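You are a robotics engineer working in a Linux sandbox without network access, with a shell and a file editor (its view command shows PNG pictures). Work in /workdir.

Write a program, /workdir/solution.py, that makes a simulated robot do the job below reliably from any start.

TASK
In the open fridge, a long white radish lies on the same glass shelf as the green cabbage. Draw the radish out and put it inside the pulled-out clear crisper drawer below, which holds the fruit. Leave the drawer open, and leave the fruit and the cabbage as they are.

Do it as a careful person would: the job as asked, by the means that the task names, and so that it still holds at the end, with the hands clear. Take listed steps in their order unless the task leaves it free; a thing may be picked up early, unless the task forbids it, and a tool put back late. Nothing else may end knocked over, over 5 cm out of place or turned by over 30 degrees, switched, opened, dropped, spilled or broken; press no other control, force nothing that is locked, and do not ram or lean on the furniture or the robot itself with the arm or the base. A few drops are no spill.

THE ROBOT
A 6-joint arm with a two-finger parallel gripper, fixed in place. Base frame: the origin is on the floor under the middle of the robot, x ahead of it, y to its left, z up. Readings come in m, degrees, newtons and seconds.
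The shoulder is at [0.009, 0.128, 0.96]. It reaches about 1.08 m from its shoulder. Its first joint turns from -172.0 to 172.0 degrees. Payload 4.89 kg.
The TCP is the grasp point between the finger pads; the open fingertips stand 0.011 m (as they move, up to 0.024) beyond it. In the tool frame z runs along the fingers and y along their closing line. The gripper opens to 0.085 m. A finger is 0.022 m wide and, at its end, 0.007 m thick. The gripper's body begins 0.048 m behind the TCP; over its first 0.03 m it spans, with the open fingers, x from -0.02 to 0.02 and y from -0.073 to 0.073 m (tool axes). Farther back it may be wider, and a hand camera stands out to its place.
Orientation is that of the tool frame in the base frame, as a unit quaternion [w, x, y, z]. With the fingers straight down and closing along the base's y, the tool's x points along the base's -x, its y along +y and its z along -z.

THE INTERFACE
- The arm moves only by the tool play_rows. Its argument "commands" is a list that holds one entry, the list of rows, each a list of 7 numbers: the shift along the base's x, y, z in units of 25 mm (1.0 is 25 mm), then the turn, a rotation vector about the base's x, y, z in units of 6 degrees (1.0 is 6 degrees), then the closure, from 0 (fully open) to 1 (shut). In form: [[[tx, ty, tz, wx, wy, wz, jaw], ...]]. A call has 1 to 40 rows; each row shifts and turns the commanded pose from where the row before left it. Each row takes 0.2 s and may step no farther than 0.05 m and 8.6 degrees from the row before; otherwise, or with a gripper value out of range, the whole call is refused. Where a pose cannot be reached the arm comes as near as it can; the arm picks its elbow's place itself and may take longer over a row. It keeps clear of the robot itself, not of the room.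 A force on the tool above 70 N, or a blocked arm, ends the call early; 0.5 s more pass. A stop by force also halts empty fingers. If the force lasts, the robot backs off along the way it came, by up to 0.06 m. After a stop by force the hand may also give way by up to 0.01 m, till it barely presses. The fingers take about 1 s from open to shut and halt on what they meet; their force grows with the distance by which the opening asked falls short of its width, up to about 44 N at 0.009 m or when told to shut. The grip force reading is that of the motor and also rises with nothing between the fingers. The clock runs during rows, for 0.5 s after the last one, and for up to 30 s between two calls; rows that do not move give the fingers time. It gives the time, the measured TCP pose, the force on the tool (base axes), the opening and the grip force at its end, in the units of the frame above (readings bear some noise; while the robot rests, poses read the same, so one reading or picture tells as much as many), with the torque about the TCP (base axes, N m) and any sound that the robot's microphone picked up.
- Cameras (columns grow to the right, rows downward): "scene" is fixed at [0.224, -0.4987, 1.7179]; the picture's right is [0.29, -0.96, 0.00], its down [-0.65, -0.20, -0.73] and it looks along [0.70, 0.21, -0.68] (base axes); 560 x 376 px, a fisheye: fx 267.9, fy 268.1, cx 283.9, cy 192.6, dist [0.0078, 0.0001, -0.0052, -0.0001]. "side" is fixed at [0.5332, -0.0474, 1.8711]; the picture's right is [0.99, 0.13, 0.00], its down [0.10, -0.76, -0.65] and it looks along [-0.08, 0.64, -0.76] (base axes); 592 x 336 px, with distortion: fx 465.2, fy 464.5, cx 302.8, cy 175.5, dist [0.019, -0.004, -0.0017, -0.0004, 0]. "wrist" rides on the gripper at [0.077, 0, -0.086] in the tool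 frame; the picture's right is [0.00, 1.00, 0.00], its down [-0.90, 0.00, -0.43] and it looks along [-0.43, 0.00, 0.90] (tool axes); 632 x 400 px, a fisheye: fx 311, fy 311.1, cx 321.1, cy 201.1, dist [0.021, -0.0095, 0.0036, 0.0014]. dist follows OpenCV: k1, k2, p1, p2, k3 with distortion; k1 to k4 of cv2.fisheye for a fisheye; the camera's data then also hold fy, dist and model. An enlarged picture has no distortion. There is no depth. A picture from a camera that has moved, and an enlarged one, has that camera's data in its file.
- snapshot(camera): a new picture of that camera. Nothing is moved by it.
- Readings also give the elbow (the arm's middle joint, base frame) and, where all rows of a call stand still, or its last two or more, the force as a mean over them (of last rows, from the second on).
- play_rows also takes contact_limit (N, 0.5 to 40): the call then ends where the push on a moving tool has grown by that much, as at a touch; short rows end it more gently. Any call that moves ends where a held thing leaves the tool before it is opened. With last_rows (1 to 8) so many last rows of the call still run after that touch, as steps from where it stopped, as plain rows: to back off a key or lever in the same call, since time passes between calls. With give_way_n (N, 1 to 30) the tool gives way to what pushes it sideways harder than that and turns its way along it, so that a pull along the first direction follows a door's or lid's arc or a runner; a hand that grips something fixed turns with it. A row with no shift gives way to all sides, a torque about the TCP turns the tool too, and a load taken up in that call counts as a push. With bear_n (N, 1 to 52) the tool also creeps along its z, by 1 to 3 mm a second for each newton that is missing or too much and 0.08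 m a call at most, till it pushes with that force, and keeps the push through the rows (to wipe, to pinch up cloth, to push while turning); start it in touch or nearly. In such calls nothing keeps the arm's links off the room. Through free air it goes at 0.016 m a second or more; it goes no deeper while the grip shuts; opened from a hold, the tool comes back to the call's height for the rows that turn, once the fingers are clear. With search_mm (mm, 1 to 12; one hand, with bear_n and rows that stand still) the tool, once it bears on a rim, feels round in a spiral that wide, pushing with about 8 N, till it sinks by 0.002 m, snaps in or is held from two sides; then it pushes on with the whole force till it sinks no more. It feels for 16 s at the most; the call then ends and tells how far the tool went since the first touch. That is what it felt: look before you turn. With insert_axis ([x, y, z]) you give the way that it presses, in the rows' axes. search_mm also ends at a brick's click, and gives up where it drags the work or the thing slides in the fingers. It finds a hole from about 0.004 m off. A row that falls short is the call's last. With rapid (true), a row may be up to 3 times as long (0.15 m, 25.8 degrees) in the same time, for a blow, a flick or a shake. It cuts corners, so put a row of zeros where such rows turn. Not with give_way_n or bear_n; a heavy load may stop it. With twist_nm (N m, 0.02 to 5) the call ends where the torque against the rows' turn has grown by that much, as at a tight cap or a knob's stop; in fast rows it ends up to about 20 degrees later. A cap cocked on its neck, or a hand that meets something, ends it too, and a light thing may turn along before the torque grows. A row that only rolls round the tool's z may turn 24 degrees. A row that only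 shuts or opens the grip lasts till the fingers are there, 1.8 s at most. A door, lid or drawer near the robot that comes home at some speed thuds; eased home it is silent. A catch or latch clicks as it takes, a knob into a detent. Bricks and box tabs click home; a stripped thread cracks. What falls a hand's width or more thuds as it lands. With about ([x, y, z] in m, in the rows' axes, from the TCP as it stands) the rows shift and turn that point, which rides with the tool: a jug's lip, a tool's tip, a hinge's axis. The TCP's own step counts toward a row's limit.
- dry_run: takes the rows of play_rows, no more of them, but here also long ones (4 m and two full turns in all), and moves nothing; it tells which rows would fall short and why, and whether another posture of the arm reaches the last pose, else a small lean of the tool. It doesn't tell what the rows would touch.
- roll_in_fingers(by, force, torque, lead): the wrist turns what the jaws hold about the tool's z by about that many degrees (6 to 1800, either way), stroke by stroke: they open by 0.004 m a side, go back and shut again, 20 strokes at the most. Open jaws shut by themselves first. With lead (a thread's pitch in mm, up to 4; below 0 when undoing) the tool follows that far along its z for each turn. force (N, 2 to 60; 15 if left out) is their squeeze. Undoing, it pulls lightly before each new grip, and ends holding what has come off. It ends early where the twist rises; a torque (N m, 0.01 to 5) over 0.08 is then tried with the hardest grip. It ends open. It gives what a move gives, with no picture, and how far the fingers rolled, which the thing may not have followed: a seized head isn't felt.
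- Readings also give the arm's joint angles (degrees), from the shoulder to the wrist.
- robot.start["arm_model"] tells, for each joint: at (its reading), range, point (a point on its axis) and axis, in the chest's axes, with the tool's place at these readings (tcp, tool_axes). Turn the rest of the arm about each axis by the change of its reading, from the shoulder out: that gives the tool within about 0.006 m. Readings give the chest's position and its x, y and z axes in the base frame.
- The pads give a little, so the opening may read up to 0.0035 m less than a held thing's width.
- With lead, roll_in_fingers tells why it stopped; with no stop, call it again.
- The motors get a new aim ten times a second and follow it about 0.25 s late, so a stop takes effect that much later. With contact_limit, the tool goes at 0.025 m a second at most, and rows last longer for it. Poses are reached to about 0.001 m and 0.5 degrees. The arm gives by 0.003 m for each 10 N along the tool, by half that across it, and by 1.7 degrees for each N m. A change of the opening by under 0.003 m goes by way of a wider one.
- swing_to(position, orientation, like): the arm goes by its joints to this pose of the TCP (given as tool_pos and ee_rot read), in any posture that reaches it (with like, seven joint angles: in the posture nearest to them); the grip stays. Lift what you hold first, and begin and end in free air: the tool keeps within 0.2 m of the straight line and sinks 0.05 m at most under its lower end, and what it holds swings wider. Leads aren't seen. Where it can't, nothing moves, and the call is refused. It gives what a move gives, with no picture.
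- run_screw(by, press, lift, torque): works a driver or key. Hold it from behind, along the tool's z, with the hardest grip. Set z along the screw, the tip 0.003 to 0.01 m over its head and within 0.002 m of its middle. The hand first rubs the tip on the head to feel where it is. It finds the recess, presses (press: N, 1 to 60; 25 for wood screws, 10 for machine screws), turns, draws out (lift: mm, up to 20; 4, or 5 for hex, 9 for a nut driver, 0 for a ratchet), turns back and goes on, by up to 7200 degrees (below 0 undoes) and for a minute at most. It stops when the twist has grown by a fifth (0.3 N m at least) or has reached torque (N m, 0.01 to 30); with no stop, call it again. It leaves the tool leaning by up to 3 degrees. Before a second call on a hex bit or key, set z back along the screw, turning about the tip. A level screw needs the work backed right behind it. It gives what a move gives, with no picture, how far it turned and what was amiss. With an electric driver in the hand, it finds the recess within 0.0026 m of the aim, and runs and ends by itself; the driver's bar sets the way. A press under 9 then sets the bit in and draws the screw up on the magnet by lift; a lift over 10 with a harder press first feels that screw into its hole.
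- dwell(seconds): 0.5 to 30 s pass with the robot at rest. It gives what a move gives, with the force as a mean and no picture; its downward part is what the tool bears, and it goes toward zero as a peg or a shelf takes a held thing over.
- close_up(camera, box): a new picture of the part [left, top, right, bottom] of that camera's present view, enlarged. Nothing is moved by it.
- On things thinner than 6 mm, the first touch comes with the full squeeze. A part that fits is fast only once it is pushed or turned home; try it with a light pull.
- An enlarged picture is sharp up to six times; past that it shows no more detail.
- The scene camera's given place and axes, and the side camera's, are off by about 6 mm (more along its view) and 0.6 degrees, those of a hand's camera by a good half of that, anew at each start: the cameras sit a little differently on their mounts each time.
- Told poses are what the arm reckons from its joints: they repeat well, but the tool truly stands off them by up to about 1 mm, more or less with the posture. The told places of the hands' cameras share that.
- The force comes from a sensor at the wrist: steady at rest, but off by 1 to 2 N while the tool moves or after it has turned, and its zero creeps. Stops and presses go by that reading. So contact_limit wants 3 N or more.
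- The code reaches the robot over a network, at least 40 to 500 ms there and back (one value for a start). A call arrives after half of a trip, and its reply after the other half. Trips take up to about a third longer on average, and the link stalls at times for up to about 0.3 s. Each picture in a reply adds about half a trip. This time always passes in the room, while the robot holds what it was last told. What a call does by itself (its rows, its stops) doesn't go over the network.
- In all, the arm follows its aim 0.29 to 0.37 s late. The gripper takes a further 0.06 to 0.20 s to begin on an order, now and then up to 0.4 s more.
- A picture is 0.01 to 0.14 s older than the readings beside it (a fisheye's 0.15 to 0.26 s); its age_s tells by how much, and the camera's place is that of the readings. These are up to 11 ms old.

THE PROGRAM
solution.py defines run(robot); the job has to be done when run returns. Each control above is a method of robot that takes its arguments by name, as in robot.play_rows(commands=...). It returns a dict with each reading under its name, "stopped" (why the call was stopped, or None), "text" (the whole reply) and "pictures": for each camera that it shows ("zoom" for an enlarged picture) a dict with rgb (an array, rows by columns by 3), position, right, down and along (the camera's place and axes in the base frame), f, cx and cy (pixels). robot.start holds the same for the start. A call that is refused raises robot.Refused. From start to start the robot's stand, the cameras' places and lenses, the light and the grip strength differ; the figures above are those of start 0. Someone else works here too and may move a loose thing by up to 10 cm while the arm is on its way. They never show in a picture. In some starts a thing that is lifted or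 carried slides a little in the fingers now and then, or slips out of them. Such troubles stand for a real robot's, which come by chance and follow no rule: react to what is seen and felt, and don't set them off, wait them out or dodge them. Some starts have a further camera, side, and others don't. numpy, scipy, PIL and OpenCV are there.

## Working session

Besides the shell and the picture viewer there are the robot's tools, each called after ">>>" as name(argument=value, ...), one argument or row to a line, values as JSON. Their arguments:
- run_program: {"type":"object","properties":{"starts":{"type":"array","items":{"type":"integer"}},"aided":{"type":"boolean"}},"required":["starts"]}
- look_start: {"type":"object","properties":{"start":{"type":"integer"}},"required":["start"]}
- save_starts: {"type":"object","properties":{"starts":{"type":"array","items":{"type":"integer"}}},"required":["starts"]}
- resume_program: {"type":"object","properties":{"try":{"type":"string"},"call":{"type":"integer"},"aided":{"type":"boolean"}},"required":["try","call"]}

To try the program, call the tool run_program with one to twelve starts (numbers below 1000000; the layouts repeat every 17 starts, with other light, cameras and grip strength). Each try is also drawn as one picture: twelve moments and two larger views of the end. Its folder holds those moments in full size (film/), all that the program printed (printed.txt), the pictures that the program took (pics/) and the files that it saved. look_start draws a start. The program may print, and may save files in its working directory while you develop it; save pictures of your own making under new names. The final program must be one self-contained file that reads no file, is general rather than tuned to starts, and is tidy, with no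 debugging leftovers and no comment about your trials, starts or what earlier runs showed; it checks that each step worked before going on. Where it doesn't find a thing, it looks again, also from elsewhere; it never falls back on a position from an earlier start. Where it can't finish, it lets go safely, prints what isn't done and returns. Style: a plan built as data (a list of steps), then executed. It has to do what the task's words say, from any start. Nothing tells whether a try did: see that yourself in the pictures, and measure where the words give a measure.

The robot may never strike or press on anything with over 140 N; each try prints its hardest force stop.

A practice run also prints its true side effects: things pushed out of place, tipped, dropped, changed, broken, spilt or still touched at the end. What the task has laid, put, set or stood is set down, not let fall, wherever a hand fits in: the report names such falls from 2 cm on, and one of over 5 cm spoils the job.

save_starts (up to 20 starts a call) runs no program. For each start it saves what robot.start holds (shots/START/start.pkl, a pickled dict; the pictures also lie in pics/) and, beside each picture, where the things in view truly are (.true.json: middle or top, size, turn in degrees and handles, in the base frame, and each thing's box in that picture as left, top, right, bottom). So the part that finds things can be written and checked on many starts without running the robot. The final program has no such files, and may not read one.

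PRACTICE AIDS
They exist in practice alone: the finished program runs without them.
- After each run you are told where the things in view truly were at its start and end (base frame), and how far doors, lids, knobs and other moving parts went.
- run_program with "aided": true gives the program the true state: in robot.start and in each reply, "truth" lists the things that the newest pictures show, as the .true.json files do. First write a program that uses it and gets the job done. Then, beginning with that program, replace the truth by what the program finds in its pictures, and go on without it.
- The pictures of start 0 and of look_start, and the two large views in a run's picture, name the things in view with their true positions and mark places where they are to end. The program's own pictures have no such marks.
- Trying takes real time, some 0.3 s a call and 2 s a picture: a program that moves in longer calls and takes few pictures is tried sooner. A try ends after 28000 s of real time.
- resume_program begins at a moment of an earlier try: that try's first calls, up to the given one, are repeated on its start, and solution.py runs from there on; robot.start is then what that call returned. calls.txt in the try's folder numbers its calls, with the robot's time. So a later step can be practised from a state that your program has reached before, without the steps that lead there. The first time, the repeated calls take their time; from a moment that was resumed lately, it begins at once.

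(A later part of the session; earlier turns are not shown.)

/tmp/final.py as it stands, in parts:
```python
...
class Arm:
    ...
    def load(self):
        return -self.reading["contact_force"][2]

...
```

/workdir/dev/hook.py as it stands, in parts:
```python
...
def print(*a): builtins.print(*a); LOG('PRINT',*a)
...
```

View /workdir/m.png

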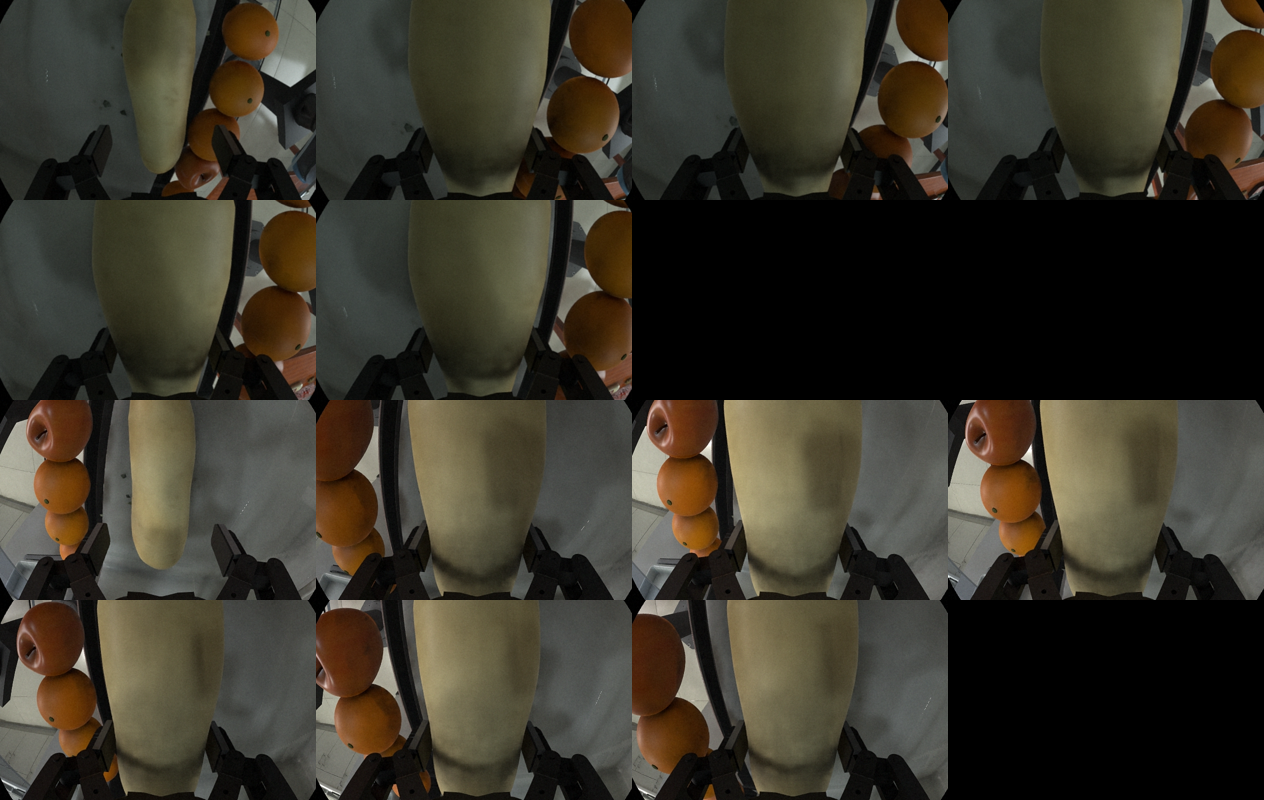

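```bash
cd /workdir && cat src/*.py | cmp - solution.py && cmp solution.py dev/clean_v1.py && echo "clean file in place"
```

```text
clean file in place
```

>>> run_program(
  starts=[3001,3002,3003,3004,3005,3006,3007,3008,3009,3010,3011,3012],
)

```text
start 3001: the program ran to its end; ended at 115 s after 87 calls; force stops 0; side effects: none; picture: runs/027_start3001/film.png
truly, at the start (base frame, m): white radish middle [0.62, 0.546, 1.198], turned -138.0 degrees; crisper top [0.461, 0.461, 0.989], turned -45.0 degrees; lower right door bin middle [0.468, 0.007, 1.302], turned 72.0 degrees; upper right door bin middle [0.468, 0.007, 1.507], turned 72.0 degrees; right fridge door middle [0.55, 0.009, 1.337], turned to 117.0 degrees (shut 0.0, open 125.0); orange middle [0.489, 0.277, 1.023], turned 165.0 degrees; orange middle [0.431, 0.323, 1.024], turned 95.0 degrees; orange middle [0.382, 0.376, 1.026], turned 27.0 degrees; crisper drawer middle [0.419, 0.419, 1.049], slid to 0.25 (shut 0.0, open 0.25); apple middle [0.33, 0.424, 1.021], turned -25.0 degrees
truly, at the end (base frame, m): white radish middle [0.467, 0.465, 1.026], turned 139.0 degrees; crisper top [0.461, 0.461, 0.989], turned -45.0 degrees; crisper drawer middle [0.42, 0.42, 1.049], slid to 0.2496 (shut 0.0, open 0.25); orange middle [0.382, 0.376, 1.026], turned 27.0 degrees; apple middle [0.33, 0.424, 1.021], turned -25.0 degrees; orange middle [0.431, 0.323, 1.024], turned 95.0 degrees; orange middle [0.257, 0.496, 1.023], turned -45.0 degrees; orange middle [0.489, 0.277, 1.023], turned 165.0 degrees; glass shelf middle [0.64, 0.64, 1.367], turned -45.0 degrees; leaf scrap middle [0.472, 0.416, 0.982], turned -45.0 degrees; cabbage middle [0.719, 0.48, 1.245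], turned -45.0 degrees; leaf crumb middle [0.487, 0.499, 0.982], turned -45.0 degrees; leaf scrap middle [0.535, 0.418, 0.982], turned -45.0 degrees; left fridge door middle [0.001, 0.578, 1.336], turned to 128.0 degrees (shut 0.0, open 130.0); glass shelf middle [0.65, 0.65, 1.159], turned -45.0 degrees; lower right door bin middle [0.468, 0.007, 1.302], turned 72.0 degrees
truly, parts that move: right fridge door turns from 0 (shut) to 125 (open) degrees: 117 at the start, 117 to 117 on the way, 117 at the end; crisper drawer slides from 0 (shut) to 250 (open) mm: 250 at the start, 249.6 to 250 on the way, 249.6 at the end; left fridge door turns from 0 (shut) to 130 (open) degrees: 128 at the start, 128 to 128 on the way, 128 at the end; upper freezer drawer slides from 0 (shut) to 360 (open) mm: 0 at the start, 0 to 0 on the way, 0 at the end
Done: the radish lies in the open crisper drawer.

start 3002: the program ran to its end; ended at 194 s after 118 calls; force stops 0; side effects: none; picture: runs/027_start3002/film.png
truly, at the start (base frame, m): white radish middle [0.656, 0.581, 1.198], turned -138.0 degrees; crisper top [0.496, 0.497, 0.989], turned -45.0 degrees; upper left door bin middle [0.018, 0.534, 1.432], turned -173.0 degrees; left fridge door middle [0.036, 0.613, 1.336], turned to 128.0 degrees (shut 0.0, open 130.0); sealing strip middle [-0.104, 0.537, 1.318], turned to 90.0 degrees (shut 0.0, open 90.0); lower left door bin middle [0.018, 0.534, 1.077], turned -173.0 degrees; orange middle [0.292, 0.531, 1.023], turned -45.0 degrees
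truly, at the end (base frame, m): white radish middle [0.493, 0.493, 1.022], turned 136.0 degrees; crisper top [0.497, 0.498, 0.989], turned -45.0 degrees; crisper drawer middle [0.456, 0.456, 1.049], slid to 0.2485 (shut 0.0, open 0.25); orange middle [0.418, 0.411, 1.026], turned 26.0 degrees; apple middle [0.366, 0.461, 1.02], turned -25.0 degrees; orange middle [0.468, 0.358, 1.024], turned 96.0 degrees; orange middle [0.293, 0.532, 1.023], turned -45.0 degrees; orange middle [0.525, 0.314, 1.023], turned 165.0 degrees; glass shelf middle [0.675, 0.676, 1.367], turned -45.0 degrees; cabbage middle [0.757, 0.517, 1.245], turned -46.0 degrees; leaf scrap middle [0.57, 0.453, 0.982], turned -45.0 degrees; glass shelf middle [0.676, 0.677, 1.495], turned -45.0 degrees; left fridge door middle [0.036, 0.613, 1.336], turned to 128.0 degrees (shut 0.0, open 130.0); upper left door bin middle [0.018, 0.534, 1.432], turned -173.0 degrees; glass shelf middle [0.689, 0.688, 1.159], turned -46.0 degrees; lower right door bin middle [0.503, 0.042, 1.302], turned 72.0 degrees
truly, parts that move: left fridge door turns from 0 (shut) to 130 (open) degrees: 128 at the start, 128 to 128 on the way, 128 at the end; sealing strip turns from 0 (shut) to 90 (open) degrees: 90 at the start, 90 to 90 on the way, 90 at the end; crisper drawer slides from 0 (shut) to 250 (open) mm: 250 at the start, 248.2 to 250 on the way, 248.5 at the end; right fridge door turns from 0 (shut) to 125 (open) degrees: 117 at the start, 117 to 117 on the way, 117 at the end; upper freezer drawer slides from 0 (shut) to 360 (open) mm: 0 at the start, 0 to 0 on the way, 0 at the end
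Could not carry it over the drawer: the radish slipped out of the fingers.
While letting go: the arm fell short of its aim.
Done: the radish lies in the open crisper drawer.

start 3003: the program ran to its end; ended at 140 s after 87 calls; force stops 0; side effects: none; picture: runs/027_start3003/film.png
truly, at the start (base frame, m): white radish middle [0.549, 0.546, 1.198], turned -138.0 degrees; crisper top [0.39, 0.461, 0.989], turned -45.0 degrees; upper left door bin middle [-0.088, 0.498, 1.432], turned -173.0 degrees; left fridge door middle [-0.07, 0.578, 1.336], turned to 128.0 degrees (shut 0.0, open 130.0); apple middle [0.259, 0.424, 1.021], turned -25.0 degrees; crisper drawer middle [0.348, 0.419, 1.049], slid to 0.25 (shut 0.0, open 0.25); orange middle [0.311, 0.376, 1.026], turned 27.0 degrees; orange middle [0.186, 0.495, 1.023], turned -45.0 degrees; upper right door bin middle [0.397, 0.007, 1.507], turned 72.0 degrees; orange middle [0.36, 0.323, 1.024], turned 95.0 degrees; lower right door bin middle [0.397, 0.007, 1.302], turned 72.0 degrees; sealing strip middle [-0.21, 0.502, 1.318], turned to 90.0 degrees (shut 0.0, open 90.0); orange middle [0.418, 0.277, 1.023], turned 165.0 degrees; right fridge door middle [0.479, 0.01, 1.337], turned to 117.0 degrees (shut 0.0, open 125.0)
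truly, at the end (base frame, m): white radish middle [0.394, 0.453, 1.026], turned 138.0 degrees; crisper top [0.39, 0.461, 0.989], turned -45.0 degrees; crisper drawer middle [0.348, 0.419, 1.049], slid to 0.25 (shut 0.0, open 0.25); orange middle [0.311, 0.376, 1.026], turned 27.0 degrees; apple middle [0.259, 0.424, 1.021], turned -25.0 degrees; orange middle [0.36, 0.323, 1.024], turned 95.0 degrees; orange middle [0.186, 0.496, 1.023], turned -45.0 degrees; orange middle [0.418, 0.277, 1.023], turned 165.0 degrees; glass shelf middle [0.569, 0.641, 1.367], turned -45.0 degrees; cabbage middle [0.648, 0.48, 1.245], turned -45.0 degrees; leaf scrap middle [0.464, 0.418, 0.982], turned -45.0 degrees; left fridge door middle [-0.07, 0.578, 1.336], turned to 128.0 degrees (shut 0.0, open 130.0); glass shelf middle [0.57, 0.641, 1.495], turned -45.0 degrees; upper left door bin middle [-0.088, 0.498, 1.432], turned -173.0 degrees; glass shelf middle [0.579, 0.65, 1.159], turned -45.0 degrees; thermostat dial middle [0.525, 0.592, 1.63], turned to -22.5 degrees (shut -112.0, open 112.0)
truly, parts that move: left fridge door turns from 0 (shut) to 130 (open) degrees: 128 at the start, 128 to 128 on the way, 128 at the end; crisper drawer slides from 0 (shut) to 250 (open) mm: 250 at the start, 250 to 250 on the way, 250 at the end; sealing strip turns from 0 (shut) to 90 (open) degrees: 90 at the start, 90 to 90 on the way, 90 at the end; right fridge door turns from 0 (shut) to 125 (open) degrees: 117 at the start, 117 to 117 on the way, 117 at the end; upper freezer drawer slides from 0 (shut) to 360 (open) mm: 0 at the start, 0 to 0 on the way, 0 at the end; thermostat dial turns from -112 (shut) to 112 (open) degrees: -22.5 at the start, -22.5 to -22.5 on the way,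 -22.5 at the end
Done: the radish lies in the open crisper drawer.

start 3004: the program ran to its end; ended at 109 s after 87 calls; force stops 0; side effects: none; picture: runs/027_start3004/film.png
truly, at the start (base frame, m): white radish middle [0.585, 0.581, 1.198], turned -138.0 degrees; crisper top [0.426, 0.496, 0.989], turned -45.0 degrees; lower right door bin middle [0.433, 0.042, 1.302], turned 72.0 degrees; orange middle [0.453, 0.312, 1.023], turned 165.0 degrees; orange middle [0.396, 0.358, 1.024], turned 95.0 degrees; right fridge door middle [0.515, 0.045, 1.337], turned to 117.0 degrees (shut 0.0, open 125.0); orange middle [0.347, 0.411, 1.026], turned 27.0 degrees; crisper drawer middle [0.384, 0.455, 1.049], slid to 0.25 (shut 0.0, open 0.25); apple middle [0.294, 0.459, 1.021], turned -25.0 degrees; upper right door bin middle [0.433, 0.042, 1.507], turned 72.0 degrees; leaf scrap middle [0.436, 0.451, 0.982], turned -45.0 degrees; leaf scrap middle [0.499, 0.453, 0.982], turned -45.0 degrees; orange middle [0.222, 0.531, 1.023], turned -45.0 degrees; leaf scrap middle [0.341, 0.537, 0.982], turned -45.0 degrees; leaf crumb middle [0.452, 0.535, 0.982], turned -45.0 degrees; cabbage middle [0.684, 0.515, 1.245], turned -45.0 degrees
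truly, at the end (base frame, m): white radish middle [0.427, 0.502, 1.026], turned 139.0 degrees; crisper top [0.426, 0.496, 0.989], turned -45.0 degrees; crisper drawer middle [0.384, 0.455, 1.049], slid to 0.25 (shut 0.0, open 0.25); orange middle [0.347, 0.411, 1.026], turned 27.0 degrees; apple middle [0.294, 0.459, 1.021], turned -25.0 degrees; orange middle [0.396, 0.358, 1.024], turned 95.0 degrees; orange middle [0.222, 0.531, 1.023], turned -45.0 degrees; orange middle [0.453, 0.312, 1.023], turned 165.0 degrees; leaf scrap middle [0.436, 0.451, 0.982], turned -45.0 degrees; glass shelf middle [0.605, 0.676, 1.367], turned -45.0 degrees; cabbage middle [0.684, 0.515, 1.245], turned -45.0 degrees; leaf scrap middle [0.499, 0.453, 0.982], turned -45.0 degrees; left fridge door middle [-0.034, 0.613, 1.336], turned to 128.0 degrees (shut 0.0, open 130.0); upper left door bin middle [-0.052, 0.534, 1.432], turned -173.0 degrees; glass shelf middle [0.615, 0.686, 1.159], turned -45.0 degrees; lower right door bin middle [0.433, 0.042, 1.302], turned 72.0 degrees
truly, parts that move: right fridge door turns from 0 (shut) to 125 (open) degrees: 117 at the start, 117 to 117 on the way, 117 at the end; crisper drawer slides from 0 (shut) to 250 (open) mm: 250 at the start, 250 to 250 on the way, 250 at the end; left fridge door turns from 0 (shut) to 130 (open) degrees: 128 at the start, 128 to 128 on the way, 128 at the end; upper freezer drawer slides from 0 (shut) to 360 (open) mm: 0 at the start, 0 to 0 on the way, 0 at the end
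Done: the radish lies in the open crisper drawer.

start 3005: the program ran to its end; ended at 104 s after 87 calls; force stops 0; side effects: none; picture: runs/027_start3005/film.png
truly, at the start (base frame, m): white radish middle [0.62, 0.546, 1.198], turned -138.0 degrees; crisper top [0.461, 0.461, 0.989], turned -45.0 degrees; upper left door bin middle [-0.017, 0.498, 1.432], turned -173.0 degrees; left fridge door middle [0.001, 0.578, 1.336], turned to 128.0 degrees (shut 0.0, open 130.0); sealing strip middle [-0.139, 0.502, 1.318], turned to 90.0 degrees (shut 0.0, open 90.0); lower left door bin middle [-0.017, 0.498, 1.077], turned -173.0 degrees; orange middle [0.257, 0.495, 1.023], turned -45.0 degrees; apple middle [0.33, 0.424, 1.021], turned -25.0 degrees
truly, at the end (base frame, m): white radish middle [0.461, 0.46, 1.026], turned 138.0 degrees; crisper top [0.461, 0.461, 0.989], turned -45.0 degrees; crisper drawer middle [0.419, 0.419, 1.049], slid to 0.25 (shut 0.0, open 0.25); orange middle [0.382, 0.376, 1.026], turned 27.0 degrees; apple middle [0.33, 0.424, 1.021], turned -25.0 degrees; orange middle [0.431, 0.323, 1.024], turned 95.0 degrees; orange middle [0.257, 0.495, 1.023], turned -45.0 degrees; leaf scrap middle [0.377, 0.502, 0.982], turned -45.0 degrees; orange middle [0.489, 0.277, 1.023], turned 165.0 degrees; glass shelf middle [0.64, 0.64, 1.367], turned -45.0 degrees; cabbage middle [0.719, 0.48, 1.245], turned -45.0 degrees; leaf scrap middle [0.535, 0.418, 0.982], turned -45.0 degrees; left fridge door middle [0.001, 0.578, 1.336], turned to 128.0 degrees (shut 0.0, open 130.0); glass shelf middle [0.641, 0.641, 1.495], turned -45.0 degrees; upper left door bin middle [-0.017, 0.498, 1.432], turned -173.0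 degrees; glass shelf middle [0.65, 0.65, 1.159], turned -45.0 degrees
truly, parts that move: left fridge door turns from 0 (shut) to 130 (open) degrees: 128 at the start, 128 to 128 on the way, 128 at the end; sealing strip turns from 0 (shut) to 90 (open) degrees: 90 at the start, 90 to 90 on the way, 90 at the end; crisper drawer slides from 0 (shut) to 250 (open) mm: 250 at the start, 250 to 250 on the way, 250 at the end; right fridge door turns from 0 (shut) to 125 (open) degrees: 117 at the start, 117 to 117 on the way, 117 at the end; upper freezer drawer slides from 0 (shut) to 360 (open) mm: 0 at the start, 0 to 0 on the way, 0 at the end
Done: the radish lies in the open crisper drawer.

start 3006: the program ran to its end; ended at 112 s after 87 calls; force stops 0; side effects: none; picture: runs/027_start3006/film.png
truly, at the start (base frame, m): white radish middle [0.656, 0.581, 1.198], turned -138.0 degrees; crisper top [0.496, 0.497, 0.989], turned -45.0 degrees; upper left door bin middle [0.018, 0.534, 1.432], turned -173.0 degrees; left fridge door middle [0.036, 0.613, 1.336], turned to 128.0 degrees (shut 0.0, open 130.0); lower right door bin middle [0.503, 0.042, 1.302], turned 72.0 degrees; apple middle [0.365, 0.459, 1.021], turned -25.0 degrees; orange middle [0.417, 0.412, 1.026], turned 27.0 degrees; upper right door bin middle [0.503, 0.042, 1.507], turned 72.0 degrees; sealing strip middle [-0.104, 0.537, 1.318], turned to 90.0 degrees (shut 0.0, open 90.0); orange middle [0.292, 0.531, 1.023], turned -45.0 degrees; crisper drawer middle [0.455, 0.455, 1.049], slid to 0.25 (shut 0.0, open 0.25); orange middle [0.466, 0.358, 1.024], turned 95.0 degrees; lower left door bin middle [0.018, 0.534, 1.077], turned -173.0 degrees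; right fridge door middle [0.585, 0.045, 1.337], turned to 117.0 degrees (shut 0.0, open 125.0)
truly, at the end (base frame, m): white radish middle [0.5, 0.484, 1.026], turned 139.0 degrees; crisper drawer middle [0.455, 0.455, 1.049], slid to 0.25 (shut 0.0, open 0.25); orange middle [0.417, 0.412, 1.026], turned 27.0 degrees; apple middle [0.365, 0.459, 1.021], turned -25.0 degrees; orange middle [0.466, 0.358, 1.024], turned 95.0 degrees; orange middle [0.292, 0.531, 1.023], turned -45.0 degrees; orange middle [0.524, 0.313, 1.023], turned 165.0 degrees; glass shelf middle [0.675, 0.676, 1.367], turned -45.0 degrees; cabbage middle [0.754, 0.516, 1.245], turned -45.0 degrees; left fridge door middle [0.036, 0.613, 1.336], turned to 128.0 degrees (shut 0.0, open 130.0); upper left door bin middle [0.018, 0.534, 1.432], turned -173.0 degrees; glass shelf middle [0.685, 0.686, 1.159], turned -45.0 degrees; lower right door bin middle [0.503, 0.042, 1.302], turned 72.0 degrees; right fridge door middle [0.585, 0.045, 1.337], turned to 117.0 degrees (shut 0.0, open 125.0)
truly, parts that move: left fridge door turns from 0 (shut) to 130 (open) degrees: 128 at the start, 128 to 128 on the way, 128 at the end; sealing strip turns from 0 (shut) to 90 (open) degrees: 90 at the start, 90 to 90 on the way, 90 at the end; crisper drawer slides from 0 (shut) to 250 (open) mm: 250 at the start, 250 to 250 on the way, 250 at the end; right fridge door turns from 0 (shut) to 125 (open) degrees: 117 at the start, 117 to 117 on the way, 117 at the end; upper freezer drawer slides from 0 (shut) to 360 (open) mm: 0 at the start, 0 to 0 on the way, 0 at the end
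Done: the radish lies in the open crisper drawer.

start 3007: the program ran to its end; ended at 111 s after 90 calls; force stops 0; side effects: none; picture: runs/027_start3007/film.png
truly, at the start (base frame, m): white radish middle [0.549, 0.546, 1.198], turned -138.0 degrees; crisper top [0.39, 0.461, 0.989], turned -45.0 degrees; upper left door bin middle [-0.088, 0.498, 1.432], turned -173.0 degrees; left fridge door middle [-0.07, 0.578, 1.336], turned to 128.0 degrees (shut 0.0, open 130.0); sealing strip middle [-0.21, 0.502, 1.318], turned to 90.0 degrees (shut 0.0, open 90.0); lower left door bin middle [-0.088, 0.498, 1.077], turned -173.0 degrees; orange middle [0.186, 0.495, 1.023], turned -45.0 degrees; apple middle [0.259, 0.424, 1.021], turned -25.0 degrees; orange middle [0.311, 0.376, 1.026], turned 27.0 degrees; crisper drawer middle [0.348, 0.419, 1.049], slid to 0.25 (shut 0.0, open 0.25)
truly, at the end (base frame, m): white radish middle [0.399, 0.455, 1.026], turned 139.0 degrees; crisper top [0.39, 0.461, 0.989], turned -45.0 degrees; crisper drawer middle [0.348, 0.419, 1.049], slid to 0.25 (shut 0.0, open 0.25); orange middle [0.311, 0.376, 1.026], turned 27.0 degrees; apple middle [0.259, 0.424, 1.021], turned -25.0 degrees; orange middle [0.36, 0.323, 1.024], turned 95.0 degrees; orange middle [0.186, 0.496, 1.023], turned -45.0 degrees; orange middle [0.418, 0.277, 1.023], turned 165.0 degrees; glass shelf middle [0.569, 0.641, 1.367], turned -45.0 degrees; cabbage middle [0.648, 0.48, 1.245], turned -45.0 degrees; leaf scrap middle [0.464, 0.418, 0.982], turned -45.0 degrees; left fridge door middle [-0.07, 0.578, 1.336], turned to 128.0 degrees (shut 0.0, open 130.0); glass shelf middle [0.57, 0.641, 1.495], turned -45.0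 degrees; upper left door bin middle [-0.088, 0.498, 1.432], turned -173.0 degrees; glass shelf middle [0.579, 0.65, 1.159], turned -45.0 degrees; thermostat dial middle [0.525, 0.592, 1.63], turned to -22.5 degrees (shut -112.0, open 112.0)
truly, parts that move: left fridge door turns from 0 (shut) to 130 (open) degrees: 128 at the start, 128 to 128 on the way, 128 at the end; sealing strip turns from 0 (shut) to 90 (open) degrees: 90 at the start, 90 to 90 on the way, 90 at the end; crisper drawer slides from 0 (shut) to 250 (open) mm: 250 at the start, 250 to 250 on the way, 250 at the end; thermostat dial turns from -112 (shut) to 112 (open) degrees: -22.5 at the start, -22.5 to -22.5 on the way, -22.5 at the end; upper freezer drawer slides from 0 (shut) to 360 (open) mm: 0 at the start, 0 to 0 on the way, 0 at the end; right fridge door turns from 0 (shut) to 125 (open) degrees: 117 at the start, 117 to 117 on the way, 117 at the end
Done: the radish lies in the open crisper drawer.

start 3008: the program ran to its end; ended at 106 s after 87 calls; force stops 0; side effects: none; picture: runs/027_start3008/film.png
truly, at the start (base frame, m): white radish middle [0.55, 0.546, 1.198], turned -138.0 degrees; crisper top [0.39, 0.461, 0.989], turned -45.0 degrees; crisper drawer middle [0.349, 0.419, 1.049], slid to 0.25 (shut 0.0, open 0.25); orange middle [0.311, 0.376, 1.026], turned 27.0 degrees; apple middle [0.259, 0.424, 1.021], turned -25.0 degrees; orange middle [0.36, 0.323, 1.024], turned 95.0 degrees; orange middle [0.186, 0.495, 1.023], turned -45.0 degrees; orange middle [0.418, 0.277, 1.023], turned 165.0 degrees; leaf scrap middle [0.401, 0.416, 0.982], turned -45.0 degrees; leaf scrap middle [0.306, 0.502, 0.982], turned -45.0 degrees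; leaf crumb middle [0.417, 0.499, 0.982], turned -45.0 degrees; leaf scrap middle [0.464, 0.418, 0.982], turned -45.0 degrees; cabbage middle [0.648, 0.48, 1.245], turned -45.0 degrees; lower right door bin middle [0.397, 0.007, 1.302], turned 72.0 degrees; glass shelf middle [0.579, 0.65, 1.159], turned -45.0 degrees; glass shelf middle [0.57, 0.64, 1.367], turned -45.0 degrees
truly, at the end (base frame, m): white radish middle [0.394, 0.454, 1.026], turned 139.0 degrees; crisper drawer middle [0.349, 0.419, 1.049], slid to 0.25 (shut 0.0, open 0.25); orange middle [0.311, 0.376, 1.026], turned 27.0 degrees; apple middle [0.259, 0.424, 1.021], turned -25.0 degrees; orange middle [0.36, 0.323, 1.024], turned 95.0 degrees; orange middle [0.186, 0.495, 1.023], turned -45.0 degrees; orange middle [0.418, 0.277, 1.023], turned 165.0 degrees; glass shelf middle [0.57, 0.64, 1.367], turned -45.0 degrees; cabbage middle [0.648, 0.48, 1.245], turned -45.0 degrees; leaf crumb middle [0.417, 0.499, 0.982], turned -45.0 degrees; leaf scrap middle [0.464, 0.418, 0.982], turned -45.0 degrees; glass shelf middle [0.57, 0.641, 1.495], turned -45.0 degrees; left fridge door middle [-0.069, 0.578, 1.336], turned to 128.0 degrees (shut 0.0, open 130.0); upper left door bin middle [-0.088, 0.498, 1.432], turned -173.0 degrees; glass shelf middle [0.579, 0.65, 1.159], turned -45.0 degrees; thermostat dial middle [0.526, 0.592, 1.63], turned to -22.5 degrees (shut -112.0, open 112.0)
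truly, parts that move: crisper drawer slides from 0 (shut) to 250 (open) mm: 250 at the start, 250 to 250 on the way, 250 at the end; left fridge door turns from 0 (shut) to 130 (open) degrees: 128 at the start, 128 to 128 on the way, 128 at the end; thermostat dial turns from -112 (shut) to 112 (open) degrees: -22.5 at the start, -22.5 to -22.5 on the way, -22.5 at the end; upper freezer drawer slides from 0 (shut) to 360 (open) mm: 0 at the start, 0 to 0 on the way, 0 at the end; right fridge door turns from 0 (shut) to 125 (open) degrees: 117 at the start, 117 to 117 on the way, 117 at the end
Done: the radish lies in the open crisper drawer.

start 3009: the program ran to its end; ended at 127 s after 87 calls; force stops 0; side effects: none; picture: runs/027_start3009/film.png
truly, at the start (base frame, m): white radish middle [0.726, 0.581, 1.198], turned -138.0 degrees; crisper top [0.567, 0.497, 0.989], turned -45.0 degrees; upper left door bin middle [0.089, 0.534, 1.432], turned -173.0 degrees; sealing strip middle [-0.033, 0.537, 1.318], turned to 90.0 degrees (shut 0.0, open 90.0); left fridge door middle [0.107, 0.613, 1.336], turned to 128.0 degrees (shut 0.0, open 130.0); lower left door bin middle [0.089, 0.534, 1.077], turned -173.0 degrees
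truly, at the end (base frame, m): white radish middle [0.566, 0.489, 1.026], turned 139.0 degrees; crisper top [0.567, 0.497, 0.989], turned -45.0 degrees; crisper drawer middle [0.525, 0.455, 1.049], slid to 0.25 (shut 0.0, open 0.25); orange middle [0.488, 0.412, 1.026], turned 27.0 degrees; apple middle [0.436, 0.459, 1.021], turned -25.0 degrees; orange middle [0.537, 0.358, 1.024], turned 95.0 degrees; orange middle [0.363, 0.531, 1.023], turned -45.0 degrees; orange middle [0.595, 0.313, 1.023], turned 165.0 degrees; glass shelf middle [0.746, 0.676, 1.367], turned -45.0 degrees; cabbage middle [0.825, 0.516, 1.245], turned -45.0 degrees; leaf scrap middle [0.641, 0.453, 0.982], turned -45.0 degrees; glass shelf middle [0.747, 0.677, 1.495], turned -45.0 degrees; left fridge door middle [0.107, 0.613, 1.336], turned to 128.0 degrees (shut 0.0, open 130.0); upper left door bin middle [0.089, 0.534, 1.432], turned -173.0 degrees; glass shelf middle [0.756, 0.686, 1.159], turned -45.0 degrees; lower right door bin middle [0.574, 0.042, 1.302], turned 72.0 degrees
truly, parts that move: sealing strip turns from 0 (shut) to 90 (open) degrees: 90 at the start, 90 to 90 on the way, 90 at the end; left fridge door turns from 0 (shut) to 130 (open) degrees: 128 at the start, 128 to 128 on the way, 128 at the end; crisper drawer slides from 0 (shut) to 250 (open) mm: 250 at the start, 250 to 250 on the way, 250 at the end; right fridge door turns from 0 (shut) to 125 (open) degrees: 117 at the start, 117 to 117 on the way, 117 at the end; upper freezer drawer slides from 0 (shut) to 360 (open) mm: 0 at the start, 0 to 0 on the way, 0 at the end
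Done: the radish lies in the open crisper drawer.

start 3010: the program ran to its end; ended at 121 s after 87 calls; force stops 0; side effects: none; picture: runs/027_start3010/film.png
truly, at the start (base frame, m): white radish middle [0.691, 0.546, 1.198], turned -138.0 degrees; crisper top [0.532, 0.461, 0.989], turned -45.0 degrees; upper left door bin middle [0.054, 0.498, 1.432], turned -173.0 degrees; left fridge door middle [0.072, 0.578, 1.336], turned to 128.0 degrees (shut 0.0, open 130.0); sealing strip middle [-0.069, 0.502, 1.318], turned to 90.0 degrees (shut 0.0, open 90.0); lower left door bin middle [0.054, 0.498, 1.077], turned -173.0 degrees
truly, at the end (base frame, m): white radish middle [0.535, 0.449, 1.026], turned 139.0 degrees; crisper top [0.532, 0.461, 0.989], turned -45.0 degrees; crisper drawer middle [0.49, 0.42, 1.049], slid to 0.25 (shut 0.0, open 0.25); orange middle [0.453, 0.376, 1.026], turned 27.0 degrees; apple middle [0.4, 0.424, 1.021], turned -25.0 degrees; orange middle [0.502, 0.323, 1.024], turned 95.0 degrees; orange middle [0.327, 0.496, 1.023], turned -45.0 degrees; orange middle [0.559, 0.277, 1.023], turned 165.0 degrees; glass shelf middle [0.711, 0.641, 1.367], turned -45.0 degrees; cabbage middle [0.79, 0.48, 1.245], turned -45.0 degrees; leaf scrap middle [0.605, 0.418, 0.982], turned -45.0 degrees; glass shelf middle [0.711, 0.641, 1.495], turned -45.0 degrees; left fridge door middle [0.072, 0.578, 1.336], turned to 128.0 degrees (shut 0.0, open 130.0); upper left door bin middle [0.054, 0.498, 1.432], turned -173.0 degrees; glass shelf middle [0.721, 0.65, 1.159], turned -45.0 degrees; thermostat dial middle [0.667, 0.592, 1.63], turned to -22.5 degrees (shut -112.0, open 112.0)
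truly, parts that move: left fridge door turns from 0 (shut) to 130 (open) degrees: 128 at the start, 128 to 128 on the way, 128 at the end; sealing strip turns from 0 (shut) to 90 (open) degrees: 90 at the start, 90 to 90 on the way, 90 at the end; crisper drawer slides from 0 (shut) to 250 (open) mm: 250 at the start, 250 to 250 on the way, 250 at the end; right fridge door turns from 0 (shut) to 125 (open) degrees: 117 at the start, 117 to 117 on the way, 117 at the end; thermostat dial turns from -112 (shut) to 112 (open) degrees: -22.5 at the start, -22.5 to -22.5 on the way, -22.5 at the end; upper freezer drawer slides from 0 (shut) to 360 (open) mm: 0 at the start, 0 to 0 on the way, 0 at the end
Done: the radish lies in the open crisper drawer.

start 3011: the program ran to its end; ended at 112 s after 87 calls; force stops 0; side effects: none; picture: runs/027_start3011/film.png
truly, at the start (base frame, m): white radish middle [0.585, 0.581, 1.198], turned -138.0 degrees; crisper top [0.425, 0.497, 0.989], turned -45.0 degrees; lower right door bin middle [0.433, 0.042, 1.302], turned 72.0 degrees; upper right door bin middle [0.433, 0.042, 1.507], turned 72.0 degrees; right fridge door middle [0.515, 0.045, 1.337], turned to 117.0 degrees (shut 0.0, open 125.0); orange middle [0.453, 0.313, 1.023], turned 165.0 degrees; orange middle [0.395, 0.358, 1.024], turned 95.0 degrees; orange middle [0.347, 0.412, 1.026], turned 27.0 degrees; crisper drawer middle [0.384, 0.455, 1.049], slid to 0.25 (shut 0.0, open 0.25); apple middle [0.294, 0.459, 1.021], turned -25.0 degrees
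truly, at the end (base frame, m): white radish middle [0.435, 0.482, 1.026], turned 139.0 degrees; crisper top [0.425, 0.497, 0.989], turned -45.0 degrees; crisper drawer middle [0.384, 0.455, 1.049], slid to 0.25 (shut 0.0, open 0.25); orange middle [0.347, 0.412, 1.026], turned 27.0 degrees; apple middle [0.294, 0.459, 1.021], turned -25.0 degrees; orange middle [0.395, 0.358, 1.024], turned 95.0 degrees; orange middle [0.221, 0.531, 1.023], turned -45.0 degrees; orange middle [0.453, 0.313, 1.023], turned 165.0 degrees; glass shelf middle [0.605, 0.676, 1.367], turned -45.0 degrees; cabbage middle [0.684, 0.516, 1.245], turned -45.0 degrees; leaf scrap middle [0.499, 0.453, 0.982], turned -45.0 degrees; glass shelf middle [0.605, 0.677, 1.495], turned -45.0 degrees; left fridge door middle [-0.034, 0.613, 1.336], turned to 128.0 degrees (shut 0.0, open 130.0); glass shelf middle [0.615, 0.686, 1.159], turned -45.0 degrees; upper left door bin middle [-0.052, 0.533, 1.432], turned -173.0 degrees; thermostat dial middle [0.561, 0.628, 1.63], turned to -22.5 degrees (shut -112.0, open 112.0)
truly, parts that move: right fridge door turns from 0 (shut) to 125 (open) degrees: 117 at the start, 117 to 117 on the way, 117 at the end; crisper drawer slides from 0 (shut) to 250 (open) mm: 250 at the start, 250 to 250 on the way, 250 at the end; left fridge door turns from 0 (shut) to 130 (open) degrees: 128 at the start, 128 to 128 on the way, 128 at the end; thermostat dial turns from -112 (shut) to 112 (open) degrees: -22.5 at the start, -22.5 to -22.5 on the way, -22.5 at the end; upper freezer drawer slides from 0 (shut) to 360 (open) mm: 0 at the start, 0 to 0 on the way, 0 at the end
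Done: the radish lies in the open crisper drawer.

start 3012: the program ran to its end; ended at 114 s after 87 calls; force stops 0; side effects: none; picture: runs/027_start3012/film.png
truly, at the start (base frame, m): white radish middle [0.62, 0.546, 1.198], turned -138.0 degrees; crisper top [0.461, 0.461, 0.989], turned -45.0 degrees; upper left door bin middle [-0.017, 0.498, 1.432], turned -173.0 degrees; left fridge door middle [0.001, 0.578, 1.336], turned to 128.0 degrees (shut 0.0, open 130.0); sealing strip middle [-0.139, 0.502, 1.318], turned to 90.0 degrees (shut 0.0, open 90.0); lower left door bin middle [-0.017, 0.498, 1.077], turned -173.0 degrees; orange middle [0.257, 0.496, 1.023], turned -45.0 degrees; apple middle [0.33, 0.424, 1.021], turned -25.0 degrees
truly, at the end (base frame, m): white radish middle [0.467, 0.461, 1.026], turned 139.0 degrees; crisper top [0.461, 0.461, 0.989], turned -45.0 degrees; crisper drawer middle [0.419, 0.419, 1.049], slid to 0.25 (shut 0.0, open 0.25); orange middle [0.382, 0.376, 1.026], turned 27.0 degrees; apple middle [0.33, 0.424, 1.021], turned -25.0 degrees; orange middle [0.431, 0.323, 1.024], turned 95.0 degrees; orange middle [0.257, 0.496, 1.023], turned -45.0 degrees; orange middle [0.489, 0.277, 1.023], turned 165.0 degrees; leaf scrap middle [0.471, 0.416, 0.982], turned -45.0 degrees; glass shelf middle [0.64, 0.641, 1.367], turned -45.0 degrees; cabbage middle [0.719, 0.48, 1.245], turned -45.0 degrees; leaf scrap middle [0.535, 0.418, 0.982], turned -45.0 degrees; glass shelf middle [0.641, 0.641, 1.495], turned -45.0 degrees; left fridge door middle [0.001, 0.578, 1.336], turned to 128.0 degrees (shut 0.0, open 130.0); glass shelf middle [0.65, 0.65, 1.159], turned -45.0 degrees; upper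 left door bin middle [-0.017, 0.498, 1.432], turned -173.0 degrees
truly, parts that move: left fridge door turns from 0 (shut) to 130 (open) degrees: 128 at the start, 128 to 128 on the way, 128 at the end; sealing strip turns from 0 (shut) to 90 (open) degrees: 90 at the start, 90 to 90 on the way, 90 at the end; crisper drawer slides from 0 (shut) to 250 (open) mm: 250 at the start, 250 to 250 on the way, 250 at the end; right fridge door turns from 0 (shut) to 125 (open) degrees: 117 at the start, 117 to 117 on the way, 117 at the end; upper freezer drawer slides from 0 (shut) to 360 (open) mm: 0 at the start, 0 to 0 on the way, 0 at the end
Done: the radish lies in the open crisper drawer.
```

```bash
cd /workdir && python - <<'E'
from PIL import Image
import glob,json,numpy as np
W,H=380,240
r='027_start3002'
ps=sorted(glob.glob(f'runs/{r}/pics/*_wrist.png'))[10:18]
m=Image.new('RGB',(4*W,2*H))
for i,p in enumerate(ps):
    c=json.load(open(p[:-3]+'json'))
    al,dn=np.array(c['along']),np.array(c['down'])
    x=-0.43*al-0.9*dn; z=0.9*al-0.43*dn
    tcp=np.array(c['position'])-0.077*x+0.086*z
    print(p[-13:-10],tcp.round(3),'pitch',round(np.degrees(np.arcsin(-z[2]/np.linalg.norm(z)))))
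    m.paste(Image.open(p).convert('RGB').resize((W,H)),((i%4)*W,(i//4)*H))
m.save('m.png')
E
sed -n 44,76p runs/027_start3002/calls.txt | sed 's/ s play_rows/P/; s/ s snapshot/S/; s/ s dry_run/D/' | tr '\n' ';'
cat > solution.py <<'E'
def run(robot):
    print("\n".join(l for l in robot.start["text"].split("\n") if not l.startswith(("joints","chest","head","elbow"))))
E
```

```text
054 [0.513 0.517 1.248] pitch 59
062 [0.577 0.563 1.212] pitch 59
075 [0.399 0.425 1.32 ] pitch 75
080 [0.435 0.46  1.284] pitch 88
085 [0.527 0.41  1.285] pitch 90
089 [0.523 0.421 1.31 ] pitch 68
094 [0.438 0.506 1.286] pitch 60
101 [0.523 0.475 1.105] pitch 80
44 74.1S;45 79.5P;46 81.9P;47 83.6P;48 85.1P;49 85.6S;50 87.2D;51 90.5P;52 92.6P;53 96.0P;54 96.4D;55 100.7P;56 101.2D;57 103.5P;58 104.9P;59 105.3S;60 106.0D;61 107.7P;62 109.1P;63 109.5S;64 110.3D;65 112.4P;66 113.8P;67 114.3S;68 115.0D;69 117.1P;70 118.4P;71 118.8S;72 119.5D;73 121.7P;74 123.1P;75 123.5S;76 125.0D;
```

View /workdir/m.png

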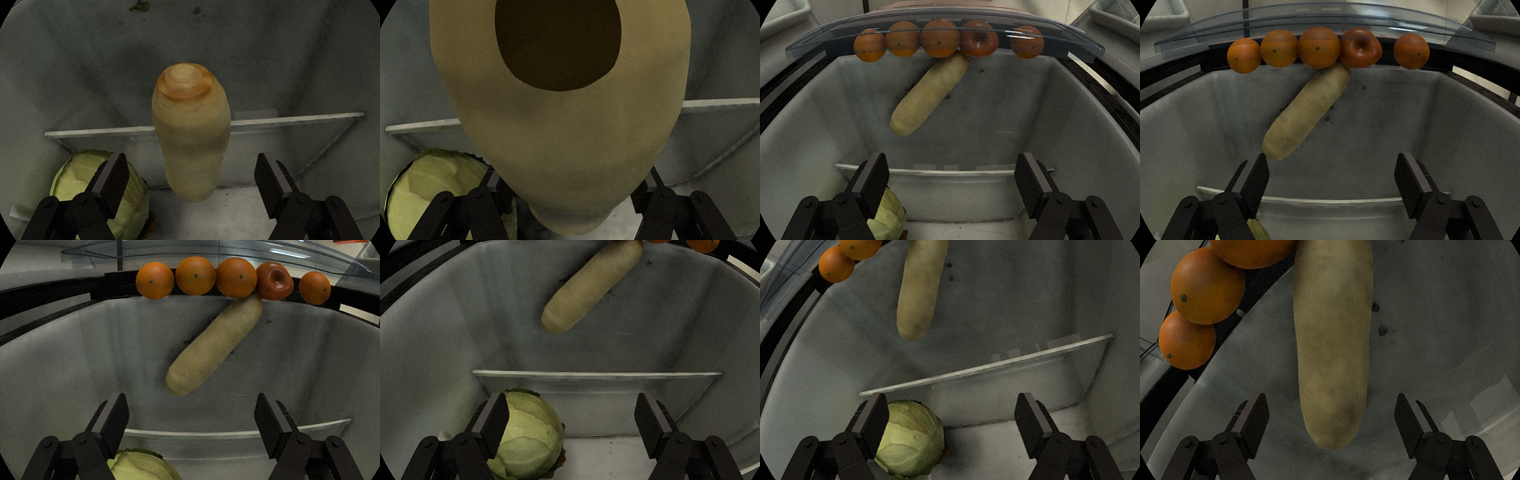

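>>> resume_program(
  try="027_start3002",
  call=51,
)

```text
start 3002: the program ran to its end; ended at 91 s after 0 calls; force stops 0; side effects: radish is still touched; radish was dropped, not set down; white radish was let fall 9 cm into its place; picture: runs/028_start3002/film.png
truly, at the start (base frame, m): white radish middle [0.656, 0.581, 1.198], turned -138.0 degrees; crisper top [0.496, 0.497, 0.989], turned -45.0 degrees; upper left door bin middle [0.018, 0.534, 1.432], turned -173.0 degrees; left fridge door middle [0.036, 0.613, 1.336], turned to 128.0 degrees (shut 0.0, open 130.0); sealing strip middle [-0.104, 0.537, 1.318], turned to 90.0 degrees (shut 0.0, open 90.0); lower left door bin middle [0.018, 0.534, 1.077], turned -173.0 degrees; orange middle [0.292, 0.531, 1.023], turned -45.0 degrees
truly, at the end (base frame, m): white radish middle [0.527, 0.524, 1.11], turned -149.0 degrees; crisper top [0.496, 0.497, 0.989], turned -45.0 degrees; crisper drawer middle [0.455, 0.455, 1.049], slid to 0.25 (shut 0.0, open 0.25); glass shelf middle [0.685, 0.686, 1.159], turned -45.0 degrees; cabbage middle [0.754, 0.516, 1.245], turned -45.0 degrees; glass shelf middle [0.675, 0.676, 1.367], turned -45.0 degrees; leaf scrap middle [0.57, 0.453, 0.982], turned -45.0 degrees; leaf scrap middle [0.507, 0.452, 0.982], turned -45.0 degrees; leaf crumb middle [0.498, 0.451, 0.981], turned -45.0 degrees; leaf crumb middle [0.466, 0.467, 0.981], turned -45.0 degrees; orange middle [0.417, 0.412, 1.026], turned 27.0 degrees; leaf scrap middle [0.412, 0.537, 0.982], turned -45.0 degrees; orange middle [0.466, 0.358, 1.024], turned 95.0 degrees; apple middle [0.365, 0.459, 1.021], turned -25.0 degrees; orange middle [0.524, 0.313, 1.023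], turned 165.0 degrees; orange middle [0.292, 0.531, 1.023], turned -45.0 degrees
truly, parts that move: left fridge door turns from 0 (shut) to 130 (open) degrees: 128 at the start, 128 to 128 on the way, 128 at the end; sealing strip turns from 0 (shut) to 90 (open) degrees: 90 at the start, 90 to 90 on the way, 90 at the end; crisper drawer slides from 0 (shut) to 250 (open) mm: 250 at the start, 250 to 250 on the way, 250 at the end; right fridge door turns from 0 (shut) to 125 (open) degrees: 117 at the start, 117 to 117 on the way, 117 at the end
t: 90.5
tool_pos: [0.5419, 0.5343, 1.2175]
ee_rot: [0.267, -0.215, 0.937, 0.07]
contact_force: [-1.1, -1.0, -0.7]
ft_torque: [0.14, -0.19, -0.01]
gripper_width: 0.0725
finger_force: 0.1
joint angles: [39.4, 14.9, 0.0, 75.2, 121.5, 96.2, 11.8]
```

>>> resume_program(
  try="027_start3002",
  call=52,
)

```text
start 3002: the program ran to its end; ended at 93 s after 0 calls; force stops 0; side effects: radish is still touched; radish was dropped, not set down; white radish was let fall 9 cm into its place; picture: runs/029_start3002/film.png
truly, at the start (base frame, m): white radish middle [0.656, 0.581, 1.198], turned -138.0 degrees; crisper top [0.496, 0.497, 0.989], turned -45.0 degrees; upper left door bin middle [0.018, 0.534, 1.432], turned -173.0 degrees; left fridge door middle [0.036, 0.613, 1.336], turned to 128.0 degrees (shut 0.0, open 130.0); sealing strip middle [-0.104, 0.537, 1.318], turned to 90.0 degrees (shut 0.0, open 90.0); lower left door bin middle [0.018, 0.534, 1.077], turned -173.0 degrees; orange middle [0.292, 0.531, 1.023], turned -45.0 degrees
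truly, at the end (base frame, m): white radish middle [0.52, 0.525, 1.105], turned -155.0 degrees; crisper top [0.496, 0.497, 0.989], turned -45.0 degrees; crisper drawer middle [0.455, 0.455, 1.049], slid to 0.25 (shut 0.0, open 0.25); cabbage middle [0.757, 0.517, 1.245], turned -46.0 degrees; glass shelf middle [0.689, 0.688, 1.159], turned -46.0 degrees; glass shelf middle [0.675, 0.676, 1.367], turned -45.0 degrees; leaf scrap middle [0.57, 0.453, 0.982], turned -45.0 degrees; leaf scrap middle [0.507, 0.452, 0.982], turned -45.0 degrees; leaf crumb middle [0.498, 0.451, 0.981], turned -45.0 degrees; orange middle [0.417, 0.412, 1.026], turned 27.0 degrees; leaf crumb middle [0.466, 0.467, 0.981], turned -45.0 degrees; leaf scrap middle [0.412, 0.537, 0.982], turned -45.0 degrees; apple middle [0.365, 0.459, 1.021], turned -25.0 degrees; orange middle [0.466, 0.358, 1.024], turned 95.0 degrees; orange middle [0.524, 0.313, 1.023], turned 165.0 degrees; orange middle [0.292, 0.531, 1.023], turned -45.0 degrees
truly, parts that move: left fridge door turns from 0 (shut) to 130 (open) degrees: 128 at the start, 128 to 128 on the way, 128 at the end; sealing strip turns from 0 (shut) to 90 (open) degrees: 90 at the start, 90 to 90 on the way, 90 at the end; crisper drawer slides from 0 (shut) to 250 (open) mm: 250 at the start, 250 to 250 on the way, 250 at the end
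t: 92.6
tool_pos: [0.5377, 0.5317, 1.226]
ee_rot: [0.27, -0.212, 0.937, 0.068]
contact_force: [-14.6, -11.1, 20.2]
mean force: [-11.07, -11.03, 14.51]
ft_torque: [0.14, -0.31, -0.07]
gripper_width: 0.0
finger_force: 17.5
joint angles: [39.6, 14.3, 0.0, 74.9, 120.9, 96.7, 12.2]
```

>>> resume_program(
  try="027_start3002",
  call=55,
)

```text
start 3002: the program ran to its end; ended at 101 s after 0 calls; force stops 0; side effects: radish was dropped, not set down; white radish was let fall 9 cm into its place; picture: runs/030_start3002/film.png
truly, at the start (base frame, m): white radish middle [0.656, 0.581, 1.198], turned -138.0 degrees; crisper top [0.496, 0.497, 0.989], turned -45.0 degrees; upper left door bin middle [0.018, 0.534, 1.432], turned -173.0 degrees; left fridge door middle [0.036, 0.613, 1.336], turned to 128.0 degrees (shut 0.0, open 130.0); sealing strip middle [-0.104, 0.537, 1.318], turned to 90.0 degrees (shut 0.0, open 90.0); lower left door bin middle [0.018, 0.534, 1.077], turned -173.0 degrees; orange middle [0.292, 0.531, 1.023], turned -45.0 degrees
truly, at the end (base frame, m): white radish middle [0.537, 0.478, 1.022], turned -174.0 degrees; crisper top [0.497, 0.498, 0.989], turned -45.0 degrees; crisper drawer middle [0.456, 0.456, 1.049], slid to 0.2482 (shut 0.0, open 0.25); glass shelf middle [0.675, 0.676, 1.367], turned -45.0 degrees; cabbage middle [0.757, 0.517, 1.245], turned -46.0 degrees; glass shelf middle [0.689, 0.688, 1.159], turned -46.0 degrees; orange middle [0.417, 0.41, 1.026], turned 27.0 degrees; apple middle [0.366, 0.461, 1.02], turned -25.0 degrees; leaf crumb middle [0.497, 0.521, 0.982], turned -45.0 degrees; leaf crumb middle [0.522, 0.535, 0.982], turned -45.0 degrees; orange middle [0.467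, 0.359, 1.024], turned 95.0 degrees; leaf scrap middle [0.57, 0.453, 0.982], turned -45.0 degrees; leaf scrap middle [0.412, 0.537, 0.982], turned -45.0 degrees; glass shelf middle [0.676, 0.677, 1.495], turned -45.0 degrees; orange middle [0.525, 0.314, 1.023], turned 165.0 degrees; orange middle [0.293, 0.532, 1.023], turned -45.0 degrees
truly, parts that move: left fridge door turns from 0 (shut) to 130 (open) degrees: 128 at the start, 128 to 128 on the way, 128 at the end; sealing strip turns from 0 (shut) to 90 (open) degrees: 90 at the start, 90 to 90 on the way, 90 at the end; crisper drawer slides from 0 (shut) to 250 (open) mm: 250 at the start, 248.2 to 250 on the way, 248.2 at the end
t: 100.7
tool_pos: [0.5056, 0.517, 1.2803]
ee_rot: [0.262, -0.212, 0.939, 0.069]
contact_force: [0.8, 1.0, 0.3]
ft_torque: [-0.12, 0.1, -0.05]
gripper_width: 0.0853
finger_force: 0.1
joint angles: [40.3, 10.5, 0.0, 71.0, 112.3, 96.7, 13.0]
```

>>> resume_program(
  try="027_start3002",
  call=53,
)

```text
start 3002: the program ran to its end; ended at 96 s after 0 calls; force stops 0; side effects: radish was dropped, not set down; white radish was let fall 9 cm into its place; picture: runs/031_start3002/film.png
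truly, at the start (base frame, m): white radish middle [0.656, 0.581, 1.198], turned -138.0 degrees; crisper top [0.496, 0.497, 0.989], turned -45.0 degrees; upper left door bin middle [0.018, 0.534, 1.432], turned -173.0 degrees; left fridge door middle [0.036, 0.613, 1.336], turned to 128.0 degrees (shut 0.0, open 130.0); sealing strip middle [-0.104, 0.537, 1.318], turned to 90.0 degrees (shut 0.0, open 90.0); lower left door bin middle [0.018, 0.534, 1.077], turned -173.0 degrees; orange middle [0.292, 0.531, 1.023], turned -45.0 degrees
truly, at the end (base frame, m): white radish middle [0.537, 0.478, 1.022], turned -174.0 degrees; crisper top [0.497, 0.498, 0.989], turned -45.0 degrees; crisper drawer middle [0.456, 0.456, 1.049], slid to 0.2482 (shut 0.0, open 0.25); cabbage middle [0.757, 0.517, 1.245], turned -46.0 degrees; glass shelf middle [0.689, 0.688, 1.159], turned -46.0 degrees; glass shelf middle [0.675, 0.676, 1.367], turned -45.0 degrees; leaf crumb middle [0.522, 0.535, 0.982], turned -45.0 degrees; leaf crumb middle [0.497, 0.521, 0.982], turned -45.0 degrees; leaf scrap middle [0.57, 0.453, 0.982], turned -45.0 degrees; orange middle [0.417, 0.41, 1.026], turned 27.0 degrees; leaf scrap middle [0.412, 0.537, 0.982], turned -45.0 degrees; apple middle [0.366, 0.461, 1.02], turned -25.0 degrees; orange middle [0.467, 0.359, 1.024], turned 95.0 degrees; orange middle [0.525, 0.314, 1.023], turned 165.0 degrees; orange middle [0.293, 0.532, 1.023], turned -45.0 degrees; glass shelf middle [0.676, 0.677, 1.495], turned -45.0 degrees
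truly, parts that move: left fridge door turns from 0 (shut) to 130 (open) degrees: 128 at the start, 128 to 128 on the way, 128 at the end; sealing strip turns from 0 (shut) to 90 (open) degrees: 90 at the start, 90 to 90 on the way, 90 at the end; crisper drawer slides from 0 (shut) to 250 (open) mm: 250 at the start, 248.2 to 250 on the way, 248.2 at the end
t: 96.0
tool_pos: [0.5372, 0.5323, 1.2261]
ee_rot: [0.27, -0.212, 0.937, 0.068]
contact_force: [-0.9, -1.5, -0.9]
mean force: [-0.85, -1.4, -0.74]
ft_torque: [0.21, -0.16, 0.06]
gripper_width: 0.0853
finger_force: 0.1
joint angles: [39.7, 14.1, 0.0, 75.0, 120.9, 96.8, 12.2]
```

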